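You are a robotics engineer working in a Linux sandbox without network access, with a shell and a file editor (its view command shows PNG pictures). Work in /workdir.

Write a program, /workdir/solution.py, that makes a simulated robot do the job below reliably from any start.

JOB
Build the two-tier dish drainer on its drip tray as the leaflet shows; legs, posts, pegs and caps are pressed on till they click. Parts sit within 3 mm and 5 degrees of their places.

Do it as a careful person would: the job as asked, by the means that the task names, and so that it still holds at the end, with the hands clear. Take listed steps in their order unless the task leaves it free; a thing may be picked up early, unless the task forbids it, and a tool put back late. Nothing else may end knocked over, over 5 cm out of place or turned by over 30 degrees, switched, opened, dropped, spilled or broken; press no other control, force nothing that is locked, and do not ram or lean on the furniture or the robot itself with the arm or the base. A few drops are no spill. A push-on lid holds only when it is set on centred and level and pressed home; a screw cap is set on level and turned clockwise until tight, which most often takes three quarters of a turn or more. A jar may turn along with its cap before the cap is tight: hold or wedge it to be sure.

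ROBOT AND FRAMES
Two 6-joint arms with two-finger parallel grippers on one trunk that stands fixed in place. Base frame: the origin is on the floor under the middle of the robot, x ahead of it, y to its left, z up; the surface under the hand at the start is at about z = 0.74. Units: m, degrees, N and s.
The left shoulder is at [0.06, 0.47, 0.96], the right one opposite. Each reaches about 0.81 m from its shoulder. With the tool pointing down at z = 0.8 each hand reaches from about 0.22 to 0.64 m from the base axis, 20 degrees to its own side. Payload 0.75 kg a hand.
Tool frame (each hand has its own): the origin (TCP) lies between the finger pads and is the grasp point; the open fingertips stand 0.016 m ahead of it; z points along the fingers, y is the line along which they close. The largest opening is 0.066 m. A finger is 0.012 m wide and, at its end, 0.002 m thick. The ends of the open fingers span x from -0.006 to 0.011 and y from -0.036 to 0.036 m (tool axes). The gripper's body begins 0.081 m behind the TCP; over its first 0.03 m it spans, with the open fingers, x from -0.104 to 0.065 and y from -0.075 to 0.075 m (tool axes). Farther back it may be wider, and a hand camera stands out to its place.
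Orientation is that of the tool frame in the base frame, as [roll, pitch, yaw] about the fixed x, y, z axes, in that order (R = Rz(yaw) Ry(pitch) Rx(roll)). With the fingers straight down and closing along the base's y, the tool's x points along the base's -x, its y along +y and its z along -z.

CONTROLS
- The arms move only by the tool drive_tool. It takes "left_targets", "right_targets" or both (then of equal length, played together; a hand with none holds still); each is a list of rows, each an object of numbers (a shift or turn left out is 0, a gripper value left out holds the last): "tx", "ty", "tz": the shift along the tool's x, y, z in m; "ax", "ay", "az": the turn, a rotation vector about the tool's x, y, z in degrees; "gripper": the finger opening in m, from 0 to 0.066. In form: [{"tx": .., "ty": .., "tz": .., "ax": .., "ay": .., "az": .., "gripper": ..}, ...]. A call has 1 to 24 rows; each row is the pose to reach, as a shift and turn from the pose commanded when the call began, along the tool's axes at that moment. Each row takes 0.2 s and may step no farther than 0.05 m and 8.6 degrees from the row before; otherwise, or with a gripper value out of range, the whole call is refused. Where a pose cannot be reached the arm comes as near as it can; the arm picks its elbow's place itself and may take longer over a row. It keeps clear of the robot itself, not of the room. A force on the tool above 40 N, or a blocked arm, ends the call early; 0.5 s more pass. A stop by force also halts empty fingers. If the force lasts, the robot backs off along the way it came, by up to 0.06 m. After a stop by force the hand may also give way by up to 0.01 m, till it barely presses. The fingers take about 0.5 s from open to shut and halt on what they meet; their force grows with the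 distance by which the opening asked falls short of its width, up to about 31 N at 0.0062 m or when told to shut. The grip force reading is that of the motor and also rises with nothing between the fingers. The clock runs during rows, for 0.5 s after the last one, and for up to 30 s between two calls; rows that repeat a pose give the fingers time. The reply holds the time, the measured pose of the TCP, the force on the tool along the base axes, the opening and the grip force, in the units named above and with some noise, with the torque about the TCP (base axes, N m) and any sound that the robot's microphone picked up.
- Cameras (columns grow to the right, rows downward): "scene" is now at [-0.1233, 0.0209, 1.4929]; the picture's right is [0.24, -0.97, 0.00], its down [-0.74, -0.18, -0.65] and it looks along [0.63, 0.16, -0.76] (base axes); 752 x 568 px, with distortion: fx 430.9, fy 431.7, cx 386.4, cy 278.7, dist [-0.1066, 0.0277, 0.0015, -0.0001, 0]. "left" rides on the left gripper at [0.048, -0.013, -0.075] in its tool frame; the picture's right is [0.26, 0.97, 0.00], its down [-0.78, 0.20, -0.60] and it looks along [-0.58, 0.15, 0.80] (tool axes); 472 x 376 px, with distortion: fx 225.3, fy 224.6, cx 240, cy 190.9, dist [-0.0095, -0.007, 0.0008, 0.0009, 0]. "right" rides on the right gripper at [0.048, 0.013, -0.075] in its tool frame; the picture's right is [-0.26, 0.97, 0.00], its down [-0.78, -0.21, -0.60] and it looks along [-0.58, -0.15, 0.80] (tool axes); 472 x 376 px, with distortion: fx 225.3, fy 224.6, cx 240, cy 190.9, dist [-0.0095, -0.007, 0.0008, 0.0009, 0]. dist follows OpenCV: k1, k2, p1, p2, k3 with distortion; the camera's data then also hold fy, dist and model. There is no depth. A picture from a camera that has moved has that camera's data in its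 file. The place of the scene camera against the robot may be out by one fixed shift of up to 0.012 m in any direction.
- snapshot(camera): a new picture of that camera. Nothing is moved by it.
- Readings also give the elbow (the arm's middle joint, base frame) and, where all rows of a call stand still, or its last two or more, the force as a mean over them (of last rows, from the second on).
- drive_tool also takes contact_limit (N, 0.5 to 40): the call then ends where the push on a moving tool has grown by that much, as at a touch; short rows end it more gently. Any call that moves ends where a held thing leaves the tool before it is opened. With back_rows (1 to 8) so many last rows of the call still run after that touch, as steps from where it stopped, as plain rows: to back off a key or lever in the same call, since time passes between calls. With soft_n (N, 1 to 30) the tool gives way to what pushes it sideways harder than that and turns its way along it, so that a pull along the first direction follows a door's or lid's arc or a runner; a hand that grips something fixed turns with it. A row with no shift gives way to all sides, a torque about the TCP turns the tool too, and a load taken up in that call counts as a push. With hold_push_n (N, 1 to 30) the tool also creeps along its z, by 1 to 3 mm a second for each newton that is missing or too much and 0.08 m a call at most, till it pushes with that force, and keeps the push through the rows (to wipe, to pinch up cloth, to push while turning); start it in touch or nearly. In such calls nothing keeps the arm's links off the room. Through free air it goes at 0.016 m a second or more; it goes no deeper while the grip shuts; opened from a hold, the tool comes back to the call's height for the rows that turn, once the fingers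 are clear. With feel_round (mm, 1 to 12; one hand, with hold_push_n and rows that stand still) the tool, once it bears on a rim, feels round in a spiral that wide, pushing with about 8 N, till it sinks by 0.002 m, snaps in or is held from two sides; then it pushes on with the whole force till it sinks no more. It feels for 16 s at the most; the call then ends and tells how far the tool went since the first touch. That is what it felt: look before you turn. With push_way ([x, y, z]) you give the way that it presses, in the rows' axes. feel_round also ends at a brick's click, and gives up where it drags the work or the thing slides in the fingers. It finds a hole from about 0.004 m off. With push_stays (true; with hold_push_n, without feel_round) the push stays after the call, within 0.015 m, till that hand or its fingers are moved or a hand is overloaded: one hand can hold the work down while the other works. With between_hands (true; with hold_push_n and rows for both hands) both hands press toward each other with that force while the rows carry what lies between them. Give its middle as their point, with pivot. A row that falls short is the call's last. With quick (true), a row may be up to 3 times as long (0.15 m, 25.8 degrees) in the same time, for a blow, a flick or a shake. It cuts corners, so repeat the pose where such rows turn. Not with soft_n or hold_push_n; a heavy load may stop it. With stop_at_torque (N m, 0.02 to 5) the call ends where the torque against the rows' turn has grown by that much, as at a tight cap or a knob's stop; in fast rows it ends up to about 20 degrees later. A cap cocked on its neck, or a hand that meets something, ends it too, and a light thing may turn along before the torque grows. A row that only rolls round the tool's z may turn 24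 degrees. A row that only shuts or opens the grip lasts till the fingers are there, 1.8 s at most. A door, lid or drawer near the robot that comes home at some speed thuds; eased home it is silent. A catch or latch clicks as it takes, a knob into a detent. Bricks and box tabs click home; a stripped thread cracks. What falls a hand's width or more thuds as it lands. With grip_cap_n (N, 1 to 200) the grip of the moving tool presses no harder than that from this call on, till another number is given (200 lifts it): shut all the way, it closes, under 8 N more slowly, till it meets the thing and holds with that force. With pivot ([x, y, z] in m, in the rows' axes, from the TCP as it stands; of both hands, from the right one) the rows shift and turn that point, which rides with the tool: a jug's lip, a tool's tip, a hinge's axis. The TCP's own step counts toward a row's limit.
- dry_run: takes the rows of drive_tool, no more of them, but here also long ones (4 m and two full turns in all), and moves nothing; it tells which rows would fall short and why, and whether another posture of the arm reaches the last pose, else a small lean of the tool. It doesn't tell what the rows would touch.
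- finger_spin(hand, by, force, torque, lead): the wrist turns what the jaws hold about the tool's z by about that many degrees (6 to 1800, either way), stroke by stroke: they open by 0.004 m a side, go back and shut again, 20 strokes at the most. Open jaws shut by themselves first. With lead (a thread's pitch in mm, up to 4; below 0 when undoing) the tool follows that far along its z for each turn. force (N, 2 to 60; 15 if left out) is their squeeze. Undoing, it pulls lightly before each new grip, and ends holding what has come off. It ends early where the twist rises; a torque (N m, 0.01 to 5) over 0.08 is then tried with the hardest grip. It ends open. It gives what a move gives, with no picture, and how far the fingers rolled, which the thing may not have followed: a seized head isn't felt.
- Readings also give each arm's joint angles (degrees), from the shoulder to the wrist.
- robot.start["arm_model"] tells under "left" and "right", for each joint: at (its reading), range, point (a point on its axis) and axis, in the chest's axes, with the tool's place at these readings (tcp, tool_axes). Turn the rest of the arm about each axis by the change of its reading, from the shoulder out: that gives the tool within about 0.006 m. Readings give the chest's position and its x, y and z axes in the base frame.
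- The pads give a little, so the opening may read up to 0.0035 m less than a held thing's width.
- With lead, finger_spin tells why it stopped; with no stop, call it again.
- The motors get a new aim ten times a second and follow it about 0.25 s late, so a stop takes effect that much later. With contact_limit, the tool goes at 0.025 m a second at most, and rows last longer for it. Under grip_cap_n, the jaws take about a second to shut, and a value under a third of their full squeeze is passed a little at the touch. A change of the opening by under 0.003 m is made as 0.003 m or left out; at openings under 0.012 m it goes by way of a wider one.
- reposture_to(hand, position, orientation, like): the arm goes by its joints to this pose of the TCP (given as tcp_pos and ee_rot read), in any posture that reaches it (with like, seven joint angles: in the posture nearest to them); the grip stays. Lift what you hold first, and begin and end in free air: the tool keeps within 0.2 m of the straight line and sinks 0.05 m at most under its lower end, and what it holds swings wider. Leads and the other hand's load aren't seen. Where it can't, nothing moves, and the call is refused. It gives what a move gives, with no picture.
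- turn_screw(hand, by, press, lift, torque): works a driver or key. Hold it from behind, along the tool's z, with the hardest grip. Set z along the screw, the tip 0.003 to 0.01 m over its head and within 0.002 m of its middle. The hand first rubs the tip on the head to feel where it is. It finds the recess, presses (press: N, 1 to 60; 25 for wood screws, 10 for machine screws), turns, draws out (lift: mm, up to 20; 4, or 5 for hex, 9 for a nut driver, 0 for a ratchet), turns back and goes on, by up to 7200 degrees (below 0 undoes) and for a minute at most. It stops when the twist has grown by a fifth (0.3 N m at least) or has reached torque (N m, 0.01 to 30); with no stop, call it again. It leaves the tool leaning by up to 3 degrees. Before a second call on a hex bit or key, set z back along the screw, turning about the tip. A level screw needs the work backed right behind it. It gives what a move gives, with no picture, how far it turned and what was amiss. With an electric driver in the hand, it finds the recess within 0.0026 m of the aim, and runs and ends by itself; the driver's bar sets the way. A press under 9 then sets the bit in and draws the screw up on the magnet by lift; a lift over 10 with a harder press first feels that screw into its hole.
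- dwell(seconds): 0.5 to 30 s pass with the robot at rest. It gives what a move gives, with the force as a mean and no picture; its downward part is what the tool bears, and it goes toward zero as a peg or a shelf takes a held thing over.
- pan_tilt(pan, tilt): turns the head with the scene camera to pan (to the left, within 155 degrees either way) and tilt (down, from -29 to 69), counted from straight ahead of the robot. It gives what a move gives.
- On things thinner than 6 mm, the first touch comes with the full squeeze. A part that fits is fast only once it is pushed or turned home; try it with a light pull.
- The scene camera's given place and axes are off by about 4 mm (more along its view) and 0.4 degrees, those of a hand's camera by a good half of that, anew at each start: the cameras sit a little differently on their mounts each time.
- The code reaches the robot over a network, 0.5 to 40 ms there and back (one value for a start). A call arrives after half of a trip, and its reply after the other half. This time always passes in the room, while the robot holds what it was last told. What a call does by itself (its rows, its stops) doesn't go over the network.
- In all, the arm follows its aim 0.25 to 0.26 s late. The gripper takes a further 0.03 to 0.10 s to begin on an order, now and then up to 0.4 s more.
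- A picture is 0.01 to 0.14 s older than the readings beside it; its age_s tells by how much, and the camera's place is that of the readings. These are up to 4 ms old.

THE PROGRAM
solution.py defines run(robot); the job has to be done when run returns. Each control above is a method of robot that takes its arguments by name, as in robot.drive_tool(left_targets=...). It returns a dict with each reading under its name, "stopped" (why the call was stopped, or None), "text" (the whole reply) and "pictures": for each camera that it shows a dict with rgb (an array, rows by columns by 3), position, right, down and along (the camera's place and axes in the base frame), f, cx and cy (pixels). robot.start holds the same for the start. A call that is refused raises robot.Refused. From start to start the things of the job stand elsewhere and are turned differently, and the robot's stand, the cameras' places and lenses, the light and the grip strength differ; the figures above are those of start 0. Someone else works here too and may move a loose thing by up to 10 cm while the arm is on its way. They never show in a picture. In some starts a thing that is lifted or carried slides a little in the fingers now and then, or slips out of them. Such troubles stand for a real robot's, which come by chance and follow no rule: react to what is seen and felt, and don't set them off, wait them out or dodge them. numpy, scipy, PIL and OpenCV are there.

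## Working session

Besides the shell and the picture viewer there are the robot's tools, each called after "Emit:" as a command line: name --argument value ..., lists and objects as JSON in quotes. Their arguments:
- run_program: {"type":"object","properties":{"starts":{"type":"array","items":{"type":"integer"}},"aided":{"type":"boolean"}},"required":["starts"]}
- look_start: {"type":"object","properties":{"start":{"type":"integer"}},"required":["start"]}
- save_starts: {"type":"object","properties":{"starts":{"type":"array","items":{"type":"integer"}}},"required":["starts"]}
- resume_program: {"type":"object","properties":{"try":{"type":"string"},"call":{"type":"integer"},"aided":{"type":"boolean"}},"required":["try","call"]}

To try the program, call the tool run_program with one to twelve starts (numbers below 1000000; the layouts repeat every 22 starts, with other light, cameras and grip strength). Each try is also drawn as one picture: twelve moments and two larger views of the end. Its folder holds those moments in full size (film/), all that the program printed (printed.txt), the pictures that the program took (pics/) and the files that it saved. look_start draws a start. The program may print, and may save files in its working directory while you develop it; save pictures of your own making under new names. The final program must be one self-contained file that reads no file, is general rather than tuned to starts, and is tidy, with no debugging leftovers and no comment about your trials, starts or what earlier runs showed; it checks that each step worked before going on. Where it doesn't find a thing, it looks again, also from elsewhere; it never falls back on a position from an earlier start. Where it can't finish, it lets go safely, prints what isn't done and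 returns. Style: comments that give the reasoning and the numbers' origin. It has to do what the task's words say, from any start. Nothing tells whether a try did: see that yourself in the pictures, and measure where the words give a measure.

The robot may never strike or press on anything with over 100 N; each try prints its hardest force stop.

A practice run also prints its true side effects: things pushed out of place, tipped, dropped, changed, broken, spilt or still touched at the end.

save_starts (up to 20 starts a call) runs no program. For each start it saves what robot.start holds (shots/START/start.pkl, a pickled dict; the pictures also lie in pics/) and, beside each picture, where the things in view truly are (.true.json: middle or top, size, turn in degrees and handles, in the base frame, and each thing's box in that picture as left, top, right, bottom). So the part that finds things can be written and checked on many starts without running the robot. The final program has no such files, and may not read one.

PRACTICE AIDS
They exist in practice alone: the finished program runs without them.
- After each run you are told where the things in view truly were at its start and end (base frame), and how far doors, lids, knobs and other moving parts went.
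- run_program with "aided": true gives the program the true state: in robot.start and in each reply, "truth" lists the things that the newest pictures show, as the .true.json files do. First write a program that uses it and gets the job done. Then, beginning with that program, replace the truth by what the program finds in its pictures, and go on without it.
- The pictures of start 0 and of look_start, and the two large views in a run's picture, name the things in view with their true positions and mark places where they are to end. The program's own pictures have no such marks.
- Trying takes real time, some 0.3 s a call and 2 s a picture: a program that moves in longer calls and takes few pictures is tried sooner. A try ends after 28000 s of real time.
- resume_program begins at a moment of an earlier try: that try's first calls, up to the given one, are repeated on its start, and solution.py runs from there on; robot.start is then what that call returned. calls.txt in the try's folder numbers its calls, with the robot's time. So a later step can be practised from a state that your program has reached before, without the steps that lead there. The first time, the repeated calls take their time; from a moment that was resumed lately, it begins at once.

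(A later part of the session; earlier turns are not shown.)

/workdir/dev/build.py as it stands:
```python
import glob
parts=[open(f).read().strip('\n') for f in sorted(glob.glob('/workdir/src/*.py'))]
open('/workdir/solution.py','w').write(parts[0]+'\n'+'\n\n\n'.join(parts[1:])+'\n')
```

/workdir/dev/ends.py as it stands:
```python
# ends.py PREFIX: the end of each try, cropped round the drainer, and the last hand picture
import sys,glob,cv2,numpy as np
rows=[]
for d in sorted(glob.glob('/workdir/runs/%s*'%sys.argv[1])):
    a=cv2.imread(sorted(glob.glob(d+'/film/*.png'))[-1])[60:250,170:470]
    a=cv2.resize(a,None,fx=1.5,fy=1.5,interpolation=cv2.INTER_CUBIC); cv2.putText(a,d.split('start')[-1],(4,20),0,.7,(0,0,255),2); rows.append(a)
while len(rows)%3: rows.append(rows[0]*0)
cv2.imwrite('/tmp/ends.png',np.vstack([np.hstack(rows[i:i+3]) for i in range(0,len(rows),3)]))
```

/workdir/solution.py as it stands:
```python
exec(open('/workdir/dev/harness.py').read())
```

Emit:
run_program --starts '[504,506,507,508,509,510,511,512,513,514]' --aided true

```text
start 504: the program ran to its end; ended at 1151 s after 653 calls; force stops 0; side effects: none; picture: runs/038_start504/film.png
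truly, at the start (base frame, m): drip tray middle [0.49, 0.02, 0.751], turned -90.0 degrees; cutlery cup middle [0.653, -0.298, 0.783], turned -43.0 degrees; plate tier middle [0.439, 0.349, 0.761], turned -90.0 degrees; glass tier middle [0.455, -0.403, 0.761], turned -89.0 degrees; short leg middle [0.297, -0.124, 0.75], turned 34.0 degrees; long post middle [0.609, 0.44, 0.801], turned -93.0 degrees; corner cap middle [0.332, -0.309, 0.751], turned 125.0 degrees; short leg middle [0.301, -0.025, 0.75], turned 145.0 degrees; long post middle [0.606, 0.382, 0.801], turned -93.0 degrees; corner cap middle [0.617, 0.038, 0.751], turned -4.0 degrees; short leg middle [0.291, 0.201, 0.75], turned 94.0 degrees; long post middle [0.603, 0.325, 0.801], turned -93.0 degrees; corner cap middle [0.3, 0.029, 0.751], turned 137.0 degrees; short leg middle [0.377, -0.072, 0.75], turned 82.0 degrees; long post middle [0.6, 0.267, 0.801], turned -93.0 degrees; corner cap middle [0.368, 0.047, 0.751], turned 151.0 degrees
truly, at the end (base frame, m): drip tray middle [0.487, 0.019, 0.751], turned -90.0 degrees; cutlery cup middle [0.488, -0.106, 0.789], turned 1.0 degrees; plate tier middle [0.487, 0.055, 0.801], turned 90.0 degrees; glass tier middle [0.486, 0.055, 0.926], turned -90.0 degrees; short leg middle [0.422, -0.056, 0.771], turned -178.0 degrees; long post middle [0.421, 0.165, 0.864], turned -153.0 degrees; corner cap middle [0.422, -0.055, 0.946], turned -161.0 degrees; long post middle [0.551, 0.165, 0.864], turned -134.0 degrees; corner cap middle [0.421, 0.165, 0.946], turned 54.0 degrees; short leg middle [0.551, 0.165, 0.771], turned -167.0 degrees; long post middle [0.422, -0.055, 0.864], turned -163.0 degrees; corner cap middle [0.551, 0.165, 0.946], turned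 -161.0 degrees; short leg middle [0.421, 0.164, 0.771], turned -108.0 degrees; long post middle [0.552, -0.055, 0.864], turned -156.0 degrees; corner cap middle [0.552, -0.055, 0.946], turned 152.0 degrees; drying peg middle [0.485, 0.12, 0.946], turned -155.0 degrees
215 Looking the work over: the left hand has no room
1090 Looking the work over: the cap is not where it was
1150 built 18 of 18, cpu 130

start 506: the program ran to its end; ended at 1179 s after 710 calls; force stops 0; side effects: none; picture: runs/038_start506/film.png
truly, at the start (base frame, m): drip tray middle [0.491, 0.179, 0.751], turned -91.0 degrees; cutlery cup middle [0.644, 0.093, 0.783], turned 125.0 degrees; plate tier middle [0.403, 0.526, 0.761], turned 126.0 degrees; glass tier middle [0.441, -0.165, 0.761], turned -87.0 degrees; short leg middle [0.656, 0.198, 0.75], turned 177.0 degrees; long post middle [0.629, 0.491, 0.801], turned -92.0 degrees; corner cap middle [0.3, 0.1, 0.751], turned 44.0 degrees; short leg middle [0.335, 0.199, 0.75], turned 133.0 degrees; long post middle [0.626, 0.433, 0.801], turned -92.0 degrees; corner cap middle [0.372, 0.257, 0.751], turned -95.0 degrees; short leg middle [0.271, 0.313, 0.75], turned 4.0 degrees; long post middle [0.623, 0.375, 0.801], turned -92.0 degrees; corner cap middle [0.314, -0.02, 0.751], turned -174.0 degrees; short leg middle [0.347, 0.308, 0.75], turned -21.0 degrees; long post middle [0.621, 0.317, 0.801], turned -92.0 degrees; corner cap middle [0.26, -0.028, 0.751], turned -169.0 degrees
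truly, at the end (base frame, m): drip tray middle [0.486, 0.18, 0.751], turned -90.0 degrees; cutlery cup middle [0.486, 0.056, 0.789], turned 67.0 degrees; plate tier middle [0.486, 0.214, 0.801], turned 90.0 degrees; glass tier middle [0.486, 0.214, 0.926], turned -90.0 degrees; short leg middle [0.421, 0.325, 0.771], turned -123.0 degrees; long post middle [0.551, 0.104, 0.864], turned -104.0 degrees; corner cap middle [0.55, 0.324, 0.946], turned 117.0 degrees; long post middle [0.421, 0.104, 0.864], turned -118.0 degrees; corner cap middle [0.551, 0.104, 0.946], turned -38.0 degrees; short leg middle [0.421, 0.105, 0.771], turned -110.0 degrees; long post middle [0.421, 0.324, 0.864], turned -98.0 degrees; corner cap middle [0.42, 0.324, 0.946], turned -100.0 degrees; short leg middle [0.551, 0.105, 0.771], turned 147.0 degrees; long post middle [0.551, 0.324, 0.864], turned -79.0 degrees; corner cap middle [0.421, 0.104, 0.946], turned -126.0 degrees; drying peg middle [0.486, 0.214, 0.945], turned -166.0 degrees
359 Looking the work over: the leg slipped out of the left hand
1179 built 18 of 18, cpu 156

start 507: the program ran to its end; ended at 1107 s after 644 calls; force stops 0; side effects: none; picture: runs/038_start507/film.png
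truly, at the start (base frame, m): drip tray middle [0.507, -0.033, 0.751], turned -92.0 degrees; cutlery cup middle [0.729, -0.276, 0.783], turned 9.0 degrees; plate tier middle [0.406, 0.343, 0.761], turned 22.0 degrees; glass tier middle [0.58, -0.55, 0.761], turned -10.0 degrees; short leg middle [0.31, -0.01, 0.75], turned -10.0 degrees; long post middle [0.604, 0.397, 0.801], turned -89.0 degrees; corner cap middle [0.351, -0.134, 0.751], turned 37.0 degrees; short leg middle [0.64, 0.067, 0.75], turned -161.0 degrees; long post middle [0.605, 0.339, 0.801], turned -89.0 degrees; corner cap middle [0.586, -0.362, 0.751], turned -35.0 degrees; short leg middle [0.313, 0.166, 0.75], turned 22.0 degrees; long post middle [0.605, 0.281, 0.801], turned -89.0 degrees; corner cap middle [0.668, -0.136, 0.751], turned -166.0 degrees; short leg middle [0.506, 0.184, 0.75], turned -68.0 degrees; long post middle [0.606, 0.223, 0.801], turned -89.0 degrees; corner cap middle [0.292, 0.042, 0.751], turned 72.0 degrees
truly, at the end (base frame, m): drip tray middle [0.507, -0.032, 0.751], turned -91.0 degrees; cutlery cup middle [0.503, -0.158, 0.789], turned 79.0 degrees; plate tier middle [0.508, 0.003, 0.801], turned -91.0 degrees; glass tier middle [0.507, 0.003, 0.926], turned 89.0 degrees; short leg middle [0.57, -0.108, 0.771], turned -124.0 degrees; long post middle [0.445, 0.114, 0.864], turned -95.0 degrees; corner cap middle [0.44, -0.106, 0.946], turned 5.0 degrees; short leg middle [0.444, 0.114, 0.771], turned -109.0 degrees; long post middle [0.575, 0.112, 0.864], turned -70.0 degrees; corner cap middle [0.57, -0.108, 0.946], turned 25.0 degrees; short leg middle [0.574, 0.112, 0.771], turned 180.0 degrees; long post middle [0.441, -0.106, 0.864], turned -77.0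 degrees; corner cap middle [0.444, 0.114, 0.946], turned -143.0 degrees; short leg middle [0.44, -0.106, 0.771], turned 147.0 degrees; long post middle [0.571, -0.108, 0.864], turned -142.0 degrees; corner cap middle [0.574, 0.112, 0.946], turned 151.0 degrees
1107 built 18 of 18, cpu 132

start 508: the program ran to its end; ended at 1119 s after 650 calls; force stops 0; side effects: none; picture: runs/038_start508/film.png
truly, at the start (base frame, m): drip tray middle [0.458, 0.064, 0.751], turned -92.0 degrees; cutlery cup middle [0.623, -0.184, 0.783], turned -49.0 degrees; plate tier middle [0.405, 0.412, 0.761], turned 12.0 degrees; glass tier middle [0.477, -0.282, 0.761], turned -91.0 degrees; short leg middle [0.616, 0.065, 0.75], turned 6.0 degrees; long post middle [0.656, 0.467, 0.801], turned -96.0 degrees; corner cap middle [0.264, 0.189, 0.751], turned -162.0 degrees; short leg middle [0.323, 0.251, 0.75], turned -43.0 degrees; long post middle [0.651, 0.409, 0.801], turned -96.0 degrees; corner cap middle [0.317, -0.121, 0.751], turned -169.0 degrees; short leg middle [0.279, -0.052, 0.75], turned -163.0 degrees; long post middle [0.645, 0.351, 0.801], turned -96.0 degrees; corner cap middle [0.348, -0.167, 0.751], turned -80.0 degrees; short leg middle [0.295, 0.105, 0.75], turned 44.0 degrees; long post middle [0.639, 0.294, 0.801], turned -96.0 degrees; corner cap middle [0.285, 0.031, 0.751], turned -131.0 degrees
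truly, at the end (base frame, m): drip tray middle [0.454, 0.065, 0.751], turned -92.0 degrees; cutlery cup middle [0.449, -0.06, 0.789], turned -14.0 degrees; plate tier middle [0.455, 0.1, 0.801], turned -92.0 degrees; glass tier middle [0.456, 0.1, 0.926], turned -92.0 degrees; short leg middle [0.524, 0.207, 0.771], turned 174.0 degrees; long post middle [0.517, -0.012, 0.864], turned -111.0 degrees; corner cap middle [0.395, 0.212, 0.946], turned -124.0 degrees; short leg middle [0.517, -0.013, 0.771], turned 168.0 degrees; long post middle [0.394, 0.212, 0.864], turned -88.0 degrees; corner cap middle [0.387, -0.007, 0.946], turned 143.0 degrees; short leg middle [0.387, -0.008, 0.771], turned -173.0 degrees; long post middle [0.524, 0.208, 0.864], turned -117.0 degrees; corner cap middle [0.517, -0.012, 0.946], turned -21.0 degrees; short leg middle [0.394, 0.212, 0.771], turned 40.0 degrees; long post middle [0.387, -0.008, 0.864], turned -151.0 degrees; corner cap middle [0.525, 0.208, 0.946], turned -83.0 degrees
1119 built 18 of 18, cpu 134

start 509: the program ran to its end; ended at 1079 s after 625 calls; force stops 0; side effects: none; picture: runs/038_start509/film.png
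truly, at the start (base frame, m): drip tray middle [0.49, -0.03, 0.751], turned -90.0 degrees; cutlery cup middle [0.661, -0.331, 0.783], turned 60.0 degrees; plate tier middle [0.442, 0.295, 0.761], turned -93.0 degrees; glass tier middle [0.599, -0.536, 0.761], turned -1.0 degrees; short leg middle [0.337, 0.117, 0.75], turned -81.0 degrees; long post middle [0.63, 0.382, 0.801], turned -102.0 degrees; corner cap middle [0.648, -0.052, 0.751], turned -34.0 degrees; short leg middle [0.28, 0.167, 0.75], turned -66.0 degrees; long post middle [0.618, 0.325, 0.801], turned -102.0 degrees; corner cap middle [0.41, -0.37, 0.751], turned 146.0 degrees; short leg middle [0.296, -0.021, 0.75], turned -161.0 degrees; long post middle [0.605, 0.269, 0.801], turned -102.0 degrees; corner cap middle [0.325, -0.155, 0.751], turned -109.0 degrees; short leg middle [0.305, 0.28, 0.75], turned -175.0 degrees; long post middle [0.593, 0.212, 0.801], turned -102.0 degrees; corner cap middle [0.578, -0.265, 0.751], turned 180.0 degrees
truly, at the end (base frame, m): drip tray middle [0.487, -0.03, 0.751], turned -90.0 degrees; cutlery cup middle [0.488, -0.155, 0.789], turned 116.0 degrees; plate tier middle [0.487, 0.005, 0.801], turned 90.0 degrees; glass tier middle [0.487, 0.006, 0.926], turned 90.0 degrees; short leg middle [0.551, 0.115, 0.771], turned -164.0 degrees; long post middle [0.552, 0.115, 0.864], turned -111.0 degrees; corner cap middle [0.422, 0.116, 0.946], turned -84.0 degrees; short leg middle [0.552, -0.105, 0.771], turned -177.0 degrees; long post middle [0.422, 0.115, 0.864], turned -153.0 degrees; corner cap middle [0.552, -0.104, 0.946], turned 91.0 degrees; short leg middle [0.421, 0.115, 0.771], turned -142.0 degrees; long post middle [0.422, -0.105, 0.864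], turned -166.0 degrees; corner cap middle [0.552, 0.116, 0.946], turned -94.0 degrees; short leg middle [0.422, -0.106, 0.771], turned 151.0 degrees; long post middle [0.552, -0.105, 0.864], turned -177.0 degrees; corner cap middle [0.422, -0.104, 0.946], turned -158.0 degrees
329 Looking the work over: the leg slipped out of the left hand
1079 built 18 of 18, cpu 128

start 510: the program ran to its end; ended at 1121 s after 630 calls; force stops 0; side effects: none; picture: runs/038_start510/film.png
truly, at the start (base frame, m): drip tray middle [0.491, 0.034, 0.751], turned -91.0 degrees; cutlery cup middle [0.52, -0.505, 0.783], turned -85.0 degrees; plate tier middle [0.349, 0.346, 0.761], turned -89.0 degrees; glass tier middle [0.44, -0.302, 0.761], turned -90.0 degrees; short leg middle [0.332, 0.162, 0.75], turned 52.0 degrees; long post middle [0.495, 0.428, 0.801], turned -59.0 degrees; corner cap middle [0.637, -0.041, 0.751], turned 50.0 degrees; short leg middle [0.264, 0.112, 0.75], turned -101.0 degrees; long post middle [0.525, 0.379, 0.801], turned -59.0 degrees; corner cap middle [0.309, 0.036, 0.751], turned -60.0 degrees; short leg middle [0.354, -0.15, 0.75], turned 174.0 degrees; long post middle [0.555, 0.329, 0.801], turned -59.0 degrees; corner cap middle [0.368, -0.029, 0.751], turned -168.0 degrees; short leg middle [0.295, -0.075, 0.75], turned 16.0 degrees; long post middle [0.585, 0.279, 0.801], turned -59.0 degrees; corner cap middle [0.33, -0.194, 0.751], turned -148.0 degrees
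truly, at the end (base frame, m): drip tray middle [0.489, 0.033, 0.751], turned -90.0 degrees; cutlery cup middle [0.488, -0.092, 0.789], turned -53.0 degrees; plate tier middle [0.489, 0.068, 0.801], turned 90.0 degrees; glass tier middle [0.49, 0.069, 0.926], turned -90.0 degrees; short leg middle [0.555, 0.177, 0.771], turned -150.0 degrees; long post middle [0.554, -0.042, 0.864], turned -34.0 degrees; corner cap middle [0.554, -0.042, 0.946], turned -19.0 degrees; short leg middle [0.425, 0.178, 0.771], turned -153.0 degrees; long post middle [0.555, 0.178, 0.864], turned -58.0 degrees; corner cap middle [0.426, 0.179, 0.946], turned -28.0 degrees; short leg middle [0.553, -0.043, 0.771], turned 166.0 degrees; long post middle [0.424, -0.042, 0.864], turned -65.0 degrees; corner cap middle [0.556, 0.178, 0.946], turned -141.0 degrees; short leg middle [0.423, -0.042, 0.771], turned -173.0 degrees; long post middle [0.425, 0.178, 0.864], turned -97.0 degrees; corner cap middle [0.424, -0.041, 0.946], turned -80.0 degrees
1121 built 18 of 18, cpu 140

start 511: the program ran to its end; ended at 1055 s after 614 calls; force stops 0; side effects: none; picture: runs/038_start511/film.png
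truly, at the start (base frame, m): drip tray middle [0.491, -0.033, 0.751], turned -94.0 degrees; cutlery cup middle [0.629, -0.325, 0.783], turned 170.0 degrees; plate tier middle [0.407, 0.298, 0.761], turned -85.0 degrees; glass tier middle [0.455, -0.367, 0.761], turned -77.0 degrees; short leg middle [0.585, 0.226, 0.75], turned -122.0 degrees; long post middle [0.651, 0.361, 0.801], turned -91.0 degrees; corner cap middle [0.324, 0.07, 0.751], turned -169.0 degrees; short leg middle [0.304, -0.204, 0.75], turned -62.0 degrees; long post middle [0.65, 0.303, 0.801], turned -91.0 degrees; corner cap middle [0.314, -0.396, 0.751], turned -145.0 degrees; short leg middle [0.283, -0.102, 0.75], turned -76.0 degrees; long post middle [0.649, 0.245, 0.801], turned -91.0 degrees; corner cap middle [0.296, 0.015, 0.751], turned 67.0 degrees; short leg middle [0.318, -0.039, 0.75], turned 138.0 degrees; long post middle [0.648, 0.187, 0.801], turned -91.0 degrees; corner cap middle [0.287, 0.163, 0.751], turned 36.0 degrees
truly, at the end (base frame, m): drip tray middle [0.488, -0.034, 0.751], turned -93.0 degrees; cutlery cup middle [0.48, -0.159, 0.789], turned -151.0 degrees; plate tier middle [0.49, 0.0, 0.801], turned 86.0 degrees; glass tier middle [0.491, 0.0, 0.926], turned -94.0 degrees; short leg middle [0.562, 0.106, 0.771], turned 159.0 degrees; long post middle [0.549, -0.113, 0.864], turned -90.0 degrees; corner cap middle [0.563, 0.106, 0.946], turned 142.0 degrees; short leg middle [0.432, 0.114, 0.771], turned -143.0 degrees; long post middle [0.432, 0.114, 0.864], turned -136.0 degrees; corner cap middle [0.549, -0.114, 0.946], turned -56.0 degrees; short leg middle [0.419, -0.105, 0.771], turned -174.0 degrees; long post middle [0.419, -0.105, 0.864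], turned -101.0 degrees; corner cap middle [0.419, -0.106, 0.946], turned 40.0 degrees; short leg middle [0.549, -0.113, 0.771], turned 178.0 degrees; long post middle [0.562, 0.106, 0.864], turned -111.0 degrees; corner cap middle [0.433, 0.114, 0.946], turned 10.0 degrees
1055 built 18 of 18, cpu 117

start 512: the program ran to its end; ended at 1278 s after 724 calls; force stops 0; side effects: none; picture: runs/038_start512/film.png
truly, at the start (base frame, m): drip tray middle [0.484, -0.135, 0.751], turned -93.0 degrees; cutlery cup middle [0.633, -0.183, 0.783], turned 112.0 degrees; plate tier middle [0.457, 0.174, 0.761], turned -90.0 degrees; glass tier middle [0.483, -0.499, 0.761], turned -92.0 degrees; short leg middle [0.308, 0.19, 0.75], turned -166.0 degrees; long post middle [0.634, 0.283, 0.801], turned -86.0 degrees; corner cap middle [0.344, -0.391, 0.751], turned -142.0 degrees; short leg middle [0.334, 0.04, 0.75], turned 142.0 degrees; long post middle [0.639, 0.225, 0.801], turned -86.0 degrees; corner cap middle [0.351, -0.127, 0.751], turned -95.0 degrees; short leg middle [0.33, -0.027, 0.75], turned 178.0 degrees; long post middle [0.643, 0.168, 0.801], turned -86.0 degrees; corner cap middle [0.287, -0.128, 0.751], turned 152.0 degrees; short leg middle [0.309, -0.27, 0.75], turned 167.0 degrees; long post middle [0.648, 0.11, 0.801], turned -86.0 degrees; corner cap middle [0.331, -0.073, 0.751], turned -94.0 degrees
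truly, at the end (base frame, m): drip tray middle [0.479, -0.137, 0.751], turned -92.0 degrees; cutlery cup middle [0.475, -0.262, 0.789], turned 163.0 degrees; plate tier middle [0.481, -0.101, 0.801], turned -92.0 degrees; glass tier middle [0.481, -0.101, 0.926], turned -92.0 degrees; short leg middle [0.42, 0.01, 0.771], turned 179.0 degrees; long post middle [0.541, -0.214, 0.864], turned 74.0 degrees; corner cap middle [0.542, -0.214, 0.946], turned 156.0 degrees; short leg middle [0.411, -0.21, 0.771], turned -160.0 degrees; long post middle [0.42, 0.011, 0.864], turned -123.0 degrees; corner cap middle [0.551, 0.006, 0.946], turned -5.0 degrees; long post middle [0.55, 0.006, 0.864], turned -113.0 degrees; corner cap middle [0.412, -0.208, 0.946], turned 150.0 degrees; short leg middle [0.541, -0.215, 0.771], turned 137.0 degrees; long post middle [0.411, -0.209, 0.864], turned -101.0 degrees; corner cap middle [0.421, 0.012, 0.946], turned -73.0 degrees; drying peg middle [0.478, -0.167, 0.945], turned 168.0 degrees
216 Looking the work over: the leg is not where it was
1278 built 18 of 18, cpu 151

start 513: the program ran to its end; ended at 1231 s after 691 calls; force stops 0; side effects: none; picture: runs/038_start513/film.png
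truly, at the start (base frame, m): drip tray middle [0.49, -0.13, 0.751], turned -90.0 degrees; cutlery cup middle [0.62, -0.477, 0.783], turned 87.0 degrees; plate tier middle [0.344, 0.243, 0.761], turned 126.0 degrees; glass tier middle [0.391, -0.55, 0.761], turned -131.0 degrees; short leg middle [0.641, -0.136, 0.75], turned -171.0 degrees; long post middle [0.639, 0.194, 0.801], turned -89.0 degrees; corner cap middle [0.363, -0.287, 0.751], turned 13.0 degrees; short leg middle [0.368, 0.059, 0.75], turned 108.0 degrees; long post middle [0.64, 0.136, 0.801], turned -89.0 degrees; corner cap middle [0.319, -0.337, 0.751], turned -39.0 degrees; short leg middle [0.276, -0.105, 0.75], turned 84.0 degrees; long post middle [0.641, 0.078, 0.801], turned -89.0 degrees; corner cap middle [0.348, -0.117, 0.751], turned 91.0 degrees; short leg middle [0.344, -0.045, 0.75], turned 26.0 degrees; long post middle [0.641, 0.02, 0.801], turned -89.0 degrees; corner cap middle [0.315, -0.289, 0.751], turned -63.0 degrees
truly, at the end (base frame, m): drip tray middle [0.488, -0.132, 0.751], turned -90.0 degrees; cutlery cup middle [0.488, -0.257, 0.789], turned 146.0 degrees; plate tier middle [0.488, -0.097, 0.801], turned -90.0 degrees; glass tier middle [0.487, -0.098, 0.926], turned 90.0 degrees; long post middle [0.422, 0.013, 0.864], turned -120.0 degrees; corner cap middle [0.423, -0.208, 0.946], turned -20.0 degrees; short leg middle [0.553, -0.207, 0.771], turned 166.0 degrees; long post middle [0.423, -0.207, 0.864], turned -159.0 degrees; corner cap middle [0.553, -0.207, 0.946], turned -94.0 degrees; short leg middle [0.423, 0.013, 0.771], turned -88.0 degrees; long post middle [0.552, 0.013, 0.864], turned -102.0 degrees; corner cap middle [0.552, 0.013, 0.946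], turned 155.0 degrees; short leg middle [0.423, -0.207, 0.771], turned 173.0 degrees; long post middle [0.553, -0.207, 0.864], turned -145.0 degrees; corner cap middle [0.422, 0.012, 0.946], turned -123.0 degrees; drying peg middle [0.487, -0.163, 0.945], turned 154.0 degrees
257 Looking the work over: the leg has turned too far in the fingers
795 Looking the work over: the glass tier slipped out of the right hand
1231 built 18 of 18, cpu 151

start 514: the program ran to its end; ended at 1040 s after 603 calls; force stops 0; side effects: none; picture: runs/038_start514/film.png
truly, at the start (base frame, m): drip tray middle [0.513, 0.076, 0.751], turned -91.0 degrees; cutlery cup middle [0.576, -0.351, 0.783], turned -180.0 degrees; plate tier middle [0.44, 0.392, 0.761], turned -90.0 degrees; glass tier middle [0.396, -0.369, 0.761], turned 117.0 degrees; short leg middle [0.368, 0.024, 0.75], turned 4.0 degrees; long post middle [0.568, 0.467, 0.801], turned -83.0 degrees; corner cap middle [0.334, -0.189, 0.751], turned 3.0 degrees; short leg middle [0.3, 0.352, 0.75], turned 54.0 degrees; long post middle [0.575, 0.41, 0.801], turned -83.0 degrees; corner cap middle [0.282, -0.13, 0.751], turned 94.0 degrees; short leg middle [0.292, 0.139, 0.75], turned 94.0 degrees; long post middle [0.582, 0.352, 0.801], turned -83.0 degrees; corner cap middle [0.456, -0.135, 0.751], turned 147.0 degrees; short leg middle [0.317, 0.248, 0.75], turned -51.0 degrees; long post middle [0.589, 0.294, 0.801], turned -83.0 degrees; corner cap middle [0.365, 0.141, 0.751], turned -125.0 degrees
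truly, at the end (base frame, m): drip tray middle [0.509, 0.079, 0.751], turned -91.0 degrees; cutlery cup middle [0.507, -0.045, 0.789], turned -167.0 degrees; plate tier middle [0.51, 0.114, 0.801], turned -91.0 degrees; glass tier middle [0.511, 0.115, 0.926], turned -91.0 degrees; short leg middle [0.577, 0.223, 0.771], turned -142.0 degrees; long post middle [0.578, 0.223, 0.864], turned -94.0 degrees; corner cap middle [0.443, 0.006, 0.946], turned 82.0 degrees; short leg middle [0.447, 0.226, 0.771], turned -161.0 degrees; long post middle [0.573, 0.003, 0.864], turned -49.0 degrees; corner cap middle [0.448, 0.226, 0.946], turned 105.0 degrees; long post middle [0.448, 0.226, 0.864], turned -112.0 degrees; corner cap middle [0.573, 0.003, 0.946], turned 112.0 degrees; short leg middle [0.443, 0.006, 0.771], turned 167.0 degrees; long post middle [0.443, 0.006, 0.864], turned -86.0 degrees; corner cap middle [0.578, 0.223, 0.946], turned -136.0 degrees; drying peg middle [0.509, 0.049, 0.945], turned -153.0 degrees
654 Looking the work over: the left hand has no room
1040 built 18 of 18, cpu 131
```

```bash
cd /workdir && python dev/build.py; cmp solution.py dev/solution_v1.py && echo same; wc -l solution.py; awk 'length>120' solution.py | wc -l; sed -n 1,80p solution.py
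```

```text
same
2326 solution.py
14
"""Builds the two-tier dish drainer on its drip tray, in the leaflet's order.

The order is: four legs, plate tier, cutlery cup, four posts, glass tier, three pegs, four caps.

A spigot catches its socket only from about 1.7 mm off, while the arms' readings are wrong by
millimetres and degrees. So everything is measured in pictures, by fitting the edges of the parts'
known shapes, and the tray serves as the target on which arms and cameras are calibrated.

For each part the program plans an arm and a grasp that reach both the part and its seat (by way of
a place on the table if none does), looks at the part from close by, takes it, measures how it is
held, lines it up with the drainer as the same picture shows it, presses it on till it clicks, and
looks at how it sits. Whenever a check fails, the hands are emptied and the table is looked over anew.

Units: metres, degrees and newtons, unless a comment says otherwise.
"""
import itertools
from collections import defaultdict

import cv2
import numpy as np
from scipy import ndimage
from scipy.linalg import block_diag
from scipy.optimize import linear_sum_assignment
from scipy.sparse.csgraph import dijkstra
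from scipy.spatial import ConvexHull, cKDTree
from scipy.spatial.transform import Rotation

MM = 0.001
DEG = np.pi / 180
UP = np.array([0.0, 0.0, 1.0])
TABLE = 0.74


# ---------------------------------------------------------------- poses (4 x 4, single or stacked)

def length(v):
    return np.linalg.norm(v, axis=-1)


def unit(v):
    return np.asarray(v, float) / np.maximum(length(v), 1e-12)[..., None]


def turn(axis, degrees):
    """Rotation matrix about "x", "y" or "z"."""
    c, s = np.cos(np.multiply(degrees, DEG)), np.sin(np.multiply(degrees, DEG))
    i, j, k = {"x": (0, 1, 2), "y": (1, 2, 0), "z": (2, 0, 1)}[axis]
    R = np.zeros(np.shape(c) + (3, 3))
    R[..., i, i], R[..., j, j], R[..., k, k], R[..., j, k], R[..., k, j] = 1, c, c, -s, s
    return R


def pose(p=(0, 0, 0), R=np.eye(3)):
    T = np.zeros(np.broadcast_shapes(np.shape(p)[:-1], np.shape(R)[:-2]) + (4, 4))
    T[..., :3, :3], T[..., :3, 3], T[..., 3, 3] = R, p, 1
    return T


def inv(T):
    R = np.swapaxes(T[..., :3, :3], -1, -2)
    return pose(-(R @ T[..., :3, 3:])[..., 0], R)


def apply(T, points):
    moved = np.asarray(points, float) @ np.swapaxes(T[..., :3, :3], -1, -2)
    return moved + (T[..., :3, 3] if np.ndim(points) == 1 else T[..., None, :3, 3])


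def shifted(T, by):
    return pose(T[..., :3, 3] + by, T[..., :3, :3])


def from_six(v):
    """Pose from a shift and a rotation vector (radians)."""
    return pose(v[:3], cv2.Rodrigues(np.array(v[3:], float))[0])


def to_six(T):
    return np.concatenate([T[..., :3, 3], Rotation.from_matrix(T[..., :3, :3]).as_rotvec()], -1)
```

Emit:
run_program --starts '[515,516,517,518,519,520,521]'

```text
start 515: the program ran to its end; ended at 1094 s after 650 calls; force stops 0; side effects: none; picture: runs/039_start515/film.png
truly, at the start (base frame, m): drip tray middle [0.49, -0.03, 0.751], turned -90.0 degrees; cutlery cup middle [0.621, -0.375, 0.783], turned -43.0 degrees; plate tier middle [0.386, 0.341, 0.761], turned 2.0 degrees; glass tier middle [0.367, -0.374, 0.761], turned -67.0 degrees; short leg middle [0.622, -0.186, 0.75], turned -15.0 degrees; long post middle [0.649, 0.294, 0.801], turned -95.0 degrees; corner cap middle [0.392, 0.168, 0.751], turned 156.0 degrees; short leg middle [0.357, 0.007, 0.75], turned 119.0 degrees; long post middle [0.644, 0.236, 0.801], turned -95.0 degrees; corner cap middle [0.284, -0.098, 0.751], turned 166.0 degrees; short leg middle [0.28, 0.125, 0.75], turned -10.0 degrees; long post middle [0.638, 0.178, 0.801], turned -95.0 degrees; corner cap middle [0.337, -0.052, 0.751], turned -7.0 degrees; short leg middle [0.445, 0.215, 0.75], turned 114.0 degrees; long post middle [0.633, 0.121, 0.801], turned -95.0 degrees; corner cap middle [0.293, 0.041, 0.751], turned 27.0 degrees
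truly, at the end (base frame, m): drip tray middle [0.486, -0.027, 0.751], turned -90.0 degrees; cutlery cup middle [0.488, -0.152, 0.789], turned 1.0 degrees; plate tier middle [0.486, 0.008, 0.801], turned -89.0 degrees; glass tier middle [0.487, 0.008, 0.926], turned 90.0 degrees; short leg middle [0.552, -0.101, 0.771], turned -108.0 degrees; long post middle [0.42, 0.117, 0.864], turned -95.0 degrees; corner cap middle [0.551, 0.119, 0.946], turned -164.0 degrees; short leg middle [0.422, -0.102, 0.771], turned 163.0 degrees; long post middle [0.422, -0.103, 0.864], turned -151.0 degrees; corner cap middle [0.423, -0.102, 0.946], turned 117.0 degrees; short leg middle [0.42, 0.118, 0.771], turned 58.0 degrees; long post middle [0.55, 0.118, 0.864], turned -98.0 degrees; corner cap middle [0.553, -0.101, 0.946], turned 15.0 degrees; short leg middle [0.55, 0.119, 0.771], turned 109.0 degrees; long post middle [0.552, -0.102, 0.864], turned -160.0 degrees; corner cap middle [0.421, 0.118, 0.946], turned 56.0 degrees
The drainer is built: every part was seen on its seat, and all that are pressed on clicked.

start 516: the program ran to its end; ended at 1113 s after 627 calls; force stops 0; side effects: none; picture: runs/039_start516/film.png
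truly, at the start (base frame, m): drip tray middle [0.502, -0.125, 0.751], turned -90.0 degrees; cutlery cup middle [0.741, -0.359, 0.783], turned -137.0 degrees; plate tier middle [0.426, 0.228, 0.761], turned 114.0 degrees; glass tier middle [0.433, -0.579, 0.761], turned 87.0 degrees; short leg middle [0.358, -0.128, 0.75], turned 29.0 degrees; long post middle [0.596, 0.275, 0.801], turned -93.0 degrees; corner cap middle [0.329, -0.194, 0.751], turned -108.0 degrees; short leg middle [0.646, -0.193, 0.75], turned -169.0 degrees; long post middle [0.593, 0.217, 0.801], turned -93.0 degrees; corner cap middle [0.324, -0.259, 0.751], turned 136.0 degrees; short leg middle [0.296, -0.095, 0.75], turned 88.0 degrees; long post middle [0.59, 0.159, 0.801], turned -93.0 degrees; corner cap middle [0.342, -0.023, 0.751], turned -56.0 degrees; short leg middle [0.324, -0.32, 0.75], turned -53.0 degrees; long post middle [0.586, 0.101, 0.801], turned -93.0 degrees; corner cap middle [0.35, -0.375, 0.751], turned -150.0 degrees
truly, at the end (base frame, m): drip tray middle [0.499, -0.129, 0.751], turned -90.0 degrees; cutlery cup middle [0.498, -0.254, 0.789], turned -58.0 degrees; plate tier middle [0.499, -0.094, 0.801], turned 90.0 degrees; glass tier middle [0.498, -0.095, 0.926], turned 90.0 degrees; long post middle [0.564, 0.016, 0.864], turned -84.0 degrees; corner cap middle [0.564, -0.205, 0.946], turned 175.0 degrees; short leg middle [0.433, 0.016, 0.771], turned -59.0 degrees; long post middle [0.434, 0.016, 0.864], turned -133.0 degrees; corner cap middle [0.434, -0.205, 0.946], turned 158.0 degrees; short leg middle [0.564, -0.203, 0.771], turned 159.0 degrees; long post middle [0.434, -0.204, 0.864], turned -173.0 degrees; corner cap middle [0.563, 0.015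, 0.946], turned -81.0 degrees; short leg middle [0.434, -0.204, 0.771], turned -179.0 degrees; long post middle [0.564, -0.204, 0.864], turned -11.0 degrees; corner cap middle [0.433, 0.015, 0.946], turned -41.0 degrees; drying peg middle [0.498, -0.094, 0.945], turned 163.0 degrees
Looking the work over: the leg is not where it was
The drainer is built: every part was seen on its seat, and all that are pressed on clicked.

start 517: the program ran to its end; ended at 1254 s after 706 calls; force stops 0; side effects: none; picture: runs/039_start517/film.png
truly, at the start (base frame, m): drip tray middle [0.492, -0.12, 0.751], turned -89.0 degrees; cutlery cup middle [0.695, -0.474, 0.783], turned -45.0 degrees; plate tier middle [0.432, 0.188, 0.761], turned -90.0 degrees; glass tier middle [0.386, -0.527, 0.761], turned -103.0 degrees; short leg middle [0.634, -0.151, 0.75], turned 47.0 degrees; long post middle [0.58, 0.289, 0.801], turned -94.0 degrees; corner cap middle [0.359, -0.35, 0.751], turned -125.0 degrees; short leg middle [0.647, 0.059, 0.75], turned 38.0 degrees; long post middle [0.576, 0.231, 0.801], turned -94.0 degrees; corner cap middle [0.359, -0.143, 0.751], turned -93.0 degrees; short leg middle [0.315, 0.14, 0.75], turned 17.0 degrees; long post middle [0.572, 0.173, 0.801], turned -94.0 degrees; corner cap middle [0.357, -0.092, 0.751], turned 17.0 degrees; short leg middle [0.279, 0.031, 0.75], turned 6.0 degrees; long post middle [0.568, 0.115, 0.801], turned -94.0 degrees; corner cap middle [0.288, -0.318, 0.751], turned -30.0 degrees
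truly, at the end (base frame, m): drip tray middle [0.489, -0.121, 0.751], turned -89.0 degrees; cutlery cup middle [0.492, -0.247, 0.789], turned 41.0 degrees; plate tier middle [0.488, -0.086, 0.801], turned -89.0 degrees; glass tier middle [0.488, -0.086, 0.926], turned 91.0 degrees; short leg middle [0.556, -0.195, 0.771], turned 160.0 degrees; long post middle [0.421, 0.023, 0.864], turned -102.0 degrees; corner cap middle [0.555, -0.195, 0.946], turned 152.0 degrees; long post middle [0.555, -0.194, 0.864], turned -23.0 degrees; corner cap middle [0.42, 0.022, 0.946], turned -43.0 degrees; short leg middle [0.421, 0.022, 0.771], turned -179.0 degrees; long post middle [0.551, 0.025, 0.864], turned -124.0 degrees; corner cap middle [0.55, 0.025, 0.946], turned 21.0 degrees; short leg middle [0.426, -0.198, 0.771], turned -176.0 degrees; long post middle [0.425, -0.197, 0.864], turned -149.0 degrees; corner cap middle [0.425, -0.198, 0.946], turned 15.0 degrees; drying peg middle [0.488, -0.086, 0.945], turned -92.0 degrees
The drainer is built: every part was seen on its seat, and all that are pressed on clicked.

start 518: the program ran to its end; ended at 1640 s after 923 calls; force stops 0; side effects: none; picture: runs/039_start518/film.png
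truly, at the start (base frame, m): drip tray middle [0.54, -0.13, 0.751], turned -90.0 degrees; cutlery cup middle [0.648, -0.356, 0.783], turned -133.0 degrees; plate tier middle [0.502, 0.193, 0.761], turned -90.0 degrees; glass tier middle [0.501, -0.583, 0.761], turned -46.0 degrees; short leg middle [0.338, 0.037, 0.75], turned 163.0 degrees; long post middle [0.671, 0.289, 0.801], turned -97.0 degrees; corner cap middle [0.346, -0.283, 0.751], turned 113.0 degrees; short leg middle [0.409, -0.082, 0.75], turned -124.0 degrees; long post middle [0.664, 0.231, 0.801], turned -97.0 degrees; corner cap middle [0.397, 0.015, 0.751], turned 114.0 degrees; short leg middle [0.382, 0.159, 0.75], turned -148.0 degrees; long post middle [0.657, 0.174, 0.801], turned -97.0 degrees; corner cap middle [0.316, -0.139, 0.751], turned -125.0 degrees; short leg middle [0.379, -0.192, 0.75], turned -102.0 degrees; long post middle [0.65, 0.116, 0.801], turned -97.0 degrees; corner cap middle [0.346, -0.405, 0.751], turned -12.0 degrees
truly, at the end (base frame, m): drip tray middle [0.537, -0.128, 0.751], turned -90.0 degrees; cutlery cup middle [0.538, -0.253, 0.789], turned -97.0 degrees; plate tier middle [0.537, -0.093, 0.801], turned -90.0 degrees; glass tier middle [0.538, -0.093, 0.926], turned 90.0 degrees; short leg middle [0.471, 0.016, 0.771], turned 166.0 degrees; long post middle [0.602, -0.203, 0.864], turned -10.0 degrees; corner cap middle [0.472, 0.017, 0.946], turned -5.0 degrees; short leg middle [0.602, -0.203, 0.771], turned -113.0 degrees; long post middle [0.472, -0.203, 0.864], turned -1.0 degrees; corner cap middle [0.37, 0.054, 0.753], turned 0.0 degrees; short leg middle [0.601, 0.017, 0.771], turned 171.0 degrees; long post middle [0.472, 0.017, 0.864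], turned -128.0 degrees; corner cap middle [0.473, -0.203, 0.946], turned -114.0 degrees; short leg middle [0.472, -0.204, 0.771], turned 179.0 degrees; long post middle [0.602, 0.017, 0.864], turned -122.0 degrees; corner cap middle [0.603, -0.202, 0.946], turned -62.0 degrees
Looking the work over: the cap slipped out of the left hand
Looking the work over: the cap is not where it was
Looking the work over: the cap is not where it was
Looking the work over: the cap is not where it was
Looking the work over: the right hand has no room
Looking the work over: no cap can be brought to its seat
Looking the work over: the cap is not where it was
Looking the work over: the cap is not where it was
Looking the work over: no cap can be brought to its seat
Looking the work over: the cap is not where it was
Looking the work over: the cap is not where it was
Not done: 1 x cap

start 519: the program ran to its end; ended at 1231 s after 708 calls; force stops 0; side effects: none; picture: runs/039_start519/film.png
truly, at the start (base frame, m): drip tray middle [0.49, -0.08, 0.751], turned -90.0 degrees; cutlery cup middle [0.654, -0.413, 0.783], turned -113.0 degrees; plate tier middle [0.383, 0.241, 0.761], turned -104.0 degrees; glass tier middle [0.382, -0.394, 0.761], turned 177.0 degrees; short leg middle [0.336, -0.031, 0.75], turned -71.0 degrees; long post middle [0.579, 0.336, 0.801], turned -95.0 degrees; corner cap middle [0.638, -0.132, 0.751], turned -100.0 degrees; short leg middle [0.626, -0.033, 0.75], turned 68.0 degrees; long post middle [0.574, 0.278, 0.801], turned -95.0 degrees; corner cap middle [0.58, -0.348, 0.751], turned -22.0 degrees; short leg middle [0.308, -0.095, 0.75], turned 122.0 degrees; long post middle [0.569, 0.22, 0.801], turned -95.0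 degrees; corner cap middle [0.285, 0.007, 0.751], turned 157.0 degrees; short leg middle [0.314, -0.175, 0.75], turned 13.0 degrees; long post middle [0.563, 0.163, 0.801], turned -95.0 degrees; corner cap middle [0.606, -0.18, 0.751], turned -52.0 degrees
truly, at the end (base frame, m): drip tray middle [0.487, -0.081, 0.751], turned -90.0 degrees; cutlery cup middle [0.486, -0.206, 0.789], turned -27.0 degrees; plate tier middle [0.486, -0.046, 0.801], turned 90.0 degrees; glass tier middle [0.486, -0.047, 0.926], turned 89.0 degrees; long post middle [0.552, 0.063, 0.864], turned -94.0 degrees; corner cap middle [0.42, -0.156, 0.946], turned -170.0 degrees; short leg middle [0.551, -0.156, 0.771], turned 157.0 degrees; long post middle [0.42, -0.156, 0.864], turned -92.0 degrees; corner cap middle [0.55, -0.158, 0.946], turned -30.0 degrees; short leg middle [0.422, 0.064, 0.771], turned -80.0 degrees; long post middle [0.55, -0.157, 0.864], turned -18.0 degrees; corner cap middle [0.552, 0.062, 0.946], turned -94.0 degrees; short leg middle [0.421, -0.156, 0.771], turned 170.0 degrees; long post middle [0.422, 0.064, 0.864], turned -115.0 degrees; corner cap middle [0.422, 0.064, 0.946], turned -64.0 degrees; drying peg middle [0.487, 0.019, 0.945], turned -81.0 degrees
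Looking the work over: the cup is not where it was
Looking the work over: the left hand has no room
The drainer is built: every part was seen on its seat, and all that are pressed on clicked.

start 520: the program ran to its end; ended at 1152 s after 674 calls; force stops 0; side effects: none; picture: runs/039_start520/film.png
truly, at the start (base frame, m): drip tray middle [0.521, -0.097, 0.751], turned -94.0 degrees; cutlery cup middle [0.583, -0.621, 0.783], turned -32.0 degrees; plate tier middle [0.442, 0.23, 0.761], turned -94.0 degrees; glass tier middle [0.359, -0.44, 0.761], turned 133.0 degrees; short leg middle [0.334, -0.024, 0.75], turned 40.0 degrees; long post middle [0.62, 0.32, 0.801], turned -96.0 degrees; corner cap middle [0.307, 0.134, 0.751], turned -147.0 degrees; short leg middle [0.302, -0.189, 0.75], turned -98.0 degrees; long post middle [0.614, 0.262, 0.801], turned -96.0 degrees; corner cap middle [0.658, -0.25, 0.751], turned 117.0 degrees; short leg middle [0.32, 0.043, 0.75], turned 60.0 degrees; long post middle [0.608, 0.205, 0.801], turned -96.0 degrees; corner cap middle [0.387, -0.189, 0.751], turned 117.0 degrees; short leg middle [0.297, -0.088, 0.75], turned 107.0 degrees; long post middle [0.602, 0.147, 0.801], turned -96.0 degrees; corner cap middle [0.36, -0.128, 0.751], turned 39.0 degrees
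truly, at the end (base frame, m): drip tray middle [0.517, -0.099, 0.751], turned -94.0 degrees; cutlery cup middle [0.507, -0.223, 0.789], turned 45.0 degrees; plate tier middle [0.52, -0.063, 0.801], turned -94.0 degrees; glass tier middle [0.52, -0.063, 0.926], turned -95.0 degrees; short leg middle [0.463, 0.051, 0.771], turned -103.0 degrees; long post middle [0.593, 0.042, 0.864], turned -92.0 degrees; corner cap middle [0.594, 0.042, 0.946], turned -71.0 degrees; short leg middle [0.447, -0.168, 0.771], turned 165.0 degrees; long post middle [0.576, -0.178, 0.864], turned -31.0 degrees; corner cap middle [0.464, 0.052, 0.946], turned 135.0 degrees; short leg middle [0.593, 0.041, 0.771], turned 166.0 degrees; long post middle [0.464, 0.052, 0.864], turned -103.0 degrees; corner cap middle [0.576, -0.178, 0.946], turned 147.0 degrees; short leg middle [0.577, -0.178, 0.771], turned 169.0 degrees; long post middle [0.447, -0.168, 0.864], turned -84.0 degrees; corner cap middle [0.447, -0.167, 0.946], turned 53.0 degrees
Looking the work over: the post has slid too far in the fingers to be pressed
The drainer is built: every part was seen on its seat, and all that are pressed on clicked.

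start 521: the program ran to its end; ended at 1144 s after 671 calls; force stops 0; side effects: none; picture: runs/039_start521/film.png
truly, at the start (base frame, m): drip tray middle [0.49, -0.03, 0.751], turned -90.0 degrees; cutlery cup middle [0.628, -0.541, 0.783], turned -147.0 degrees; plate tier middle [0.457, 0.284, 0.761], turned -95.0 degrees; glass tier middle [0.44, -0.352, 0.761], turned -90.0 degrees; short leg middle [0.606, -0.051, 0.75], turned -109.0 degrees; long post middle [0.588, 0.383, 0.801], turned -89.0 degrees; corner cap middle [0.345, 0.123, 0.751], turned 65.0 degrees; short leg middle [0.314, 0.202, 0.75], turned -78.0 degrees; long post middle [0.589, 0.325, 0.801], turned -89.0 degrees; corner cap middle [0.633, -0.134, 0.751], turned -176.0 degrees; short leg middle [0.322, 0.341, 0.75], turned -88.0 degrees; long post middle [0.59, 0.267, 0.801], turned -89.0 degrees; corner cap middle [0.289, -0.359, 0.751], turned -48.0 degrees; short leg middle [0.337, 0.01, 0.75], turned -66.0 degrees; long post middle [0.591, 0.209, 0.801], turned -89.0 degrees; corner cap middle [0.294, -0.062, 0.751], turned 112.0 degrees
truly, at the end (base frame, m): drip tray middle [0.486, -0.026, 0.751], turned -90.0 degrees; cutlery cup middle [0.486, -0.152, 0.789], turned -74.0 degrees; plate tier middle [0.486, 0.009, 0.801], turned -90.0 degrees; glass tier middle [0.487, 0.009, 0.926], turned 90.0 degrees; short leg middle [0.551, -0.101, 0.771], turned -146.0 degrees; long post middle [0.55, 0.119, 0.864], turned -31.0 degrees; corner cap middle [0.551, 0.119, 0.946], turned 19.0 degrees; short leg middle [0.55, 0.119, 0.771], turned -179.0 degrees; long post middle [0.42, 0.119, 0.864], turned -140.0 degrees; corner cap middle [0.552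, -0.101, 0.946], turned 121.0 degrees; short leg middle [0.421, -0.102, 0.771], turned 139.0 degrees; long post middle [0.421, -0.101, 0.864], turned -154.0 degrees; corner cap middle [0.422, -0.101, 0.946], turned -70.0 degrees; short leg middle [0.42, 0.118, 0.771], turned -173.0 degrees; long post middle [0.551, -0.101, 0.864], turned -140.0 degrees; corner cap middle [0.421, 0.119, 0.946], turned 141.0 degrees
Looking the work over: the cap is not where it was
The drainer is built: every part was seen on its seat, and all that are pressed on clicked.
```

```bash
cd /workdir && python dev/ends.py 039; ls runs/039_start518 runs/039_start518/pics | head -30; ls runs/039_start518/pics | wc -l; cat runs/039_start518/printed.txt
```

```text
runs/039_start518:
calls.txt
film
film.png
pics
printed.txt
solution.py

runs/039_start518/pics:
000_left.json
000_left.png
000_right.json
000_right.png
000_scene.json
000_scene.png
008_scene.json
008_scene.png
011_scene.json
011_scene.png
013_scene.json
013_scene.png
017_left.json
017_left.png
021_left.json
021_left.png
024_left.json
024_left.png
026_left.json
026_left.png
029_left.json
600
Looking the work over: the cap slipped out of the left hand
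Looking the work over: the cap is not where it was
Looking the work over: the cap is not where it was
Looking the work over: the cap is not where it was
Looking the work over: the right hand has no room
Looking the work over: no cap can be brought to its seat
Looking the work over: the cap is not where it was
Looking the work over: the cap is not where it was
Looking the work over: no cap can be brought to its seat
Looking the work over: the cap is not where it was
Looking the work over: the cap is not where it was
Not done: 1 x cap
```

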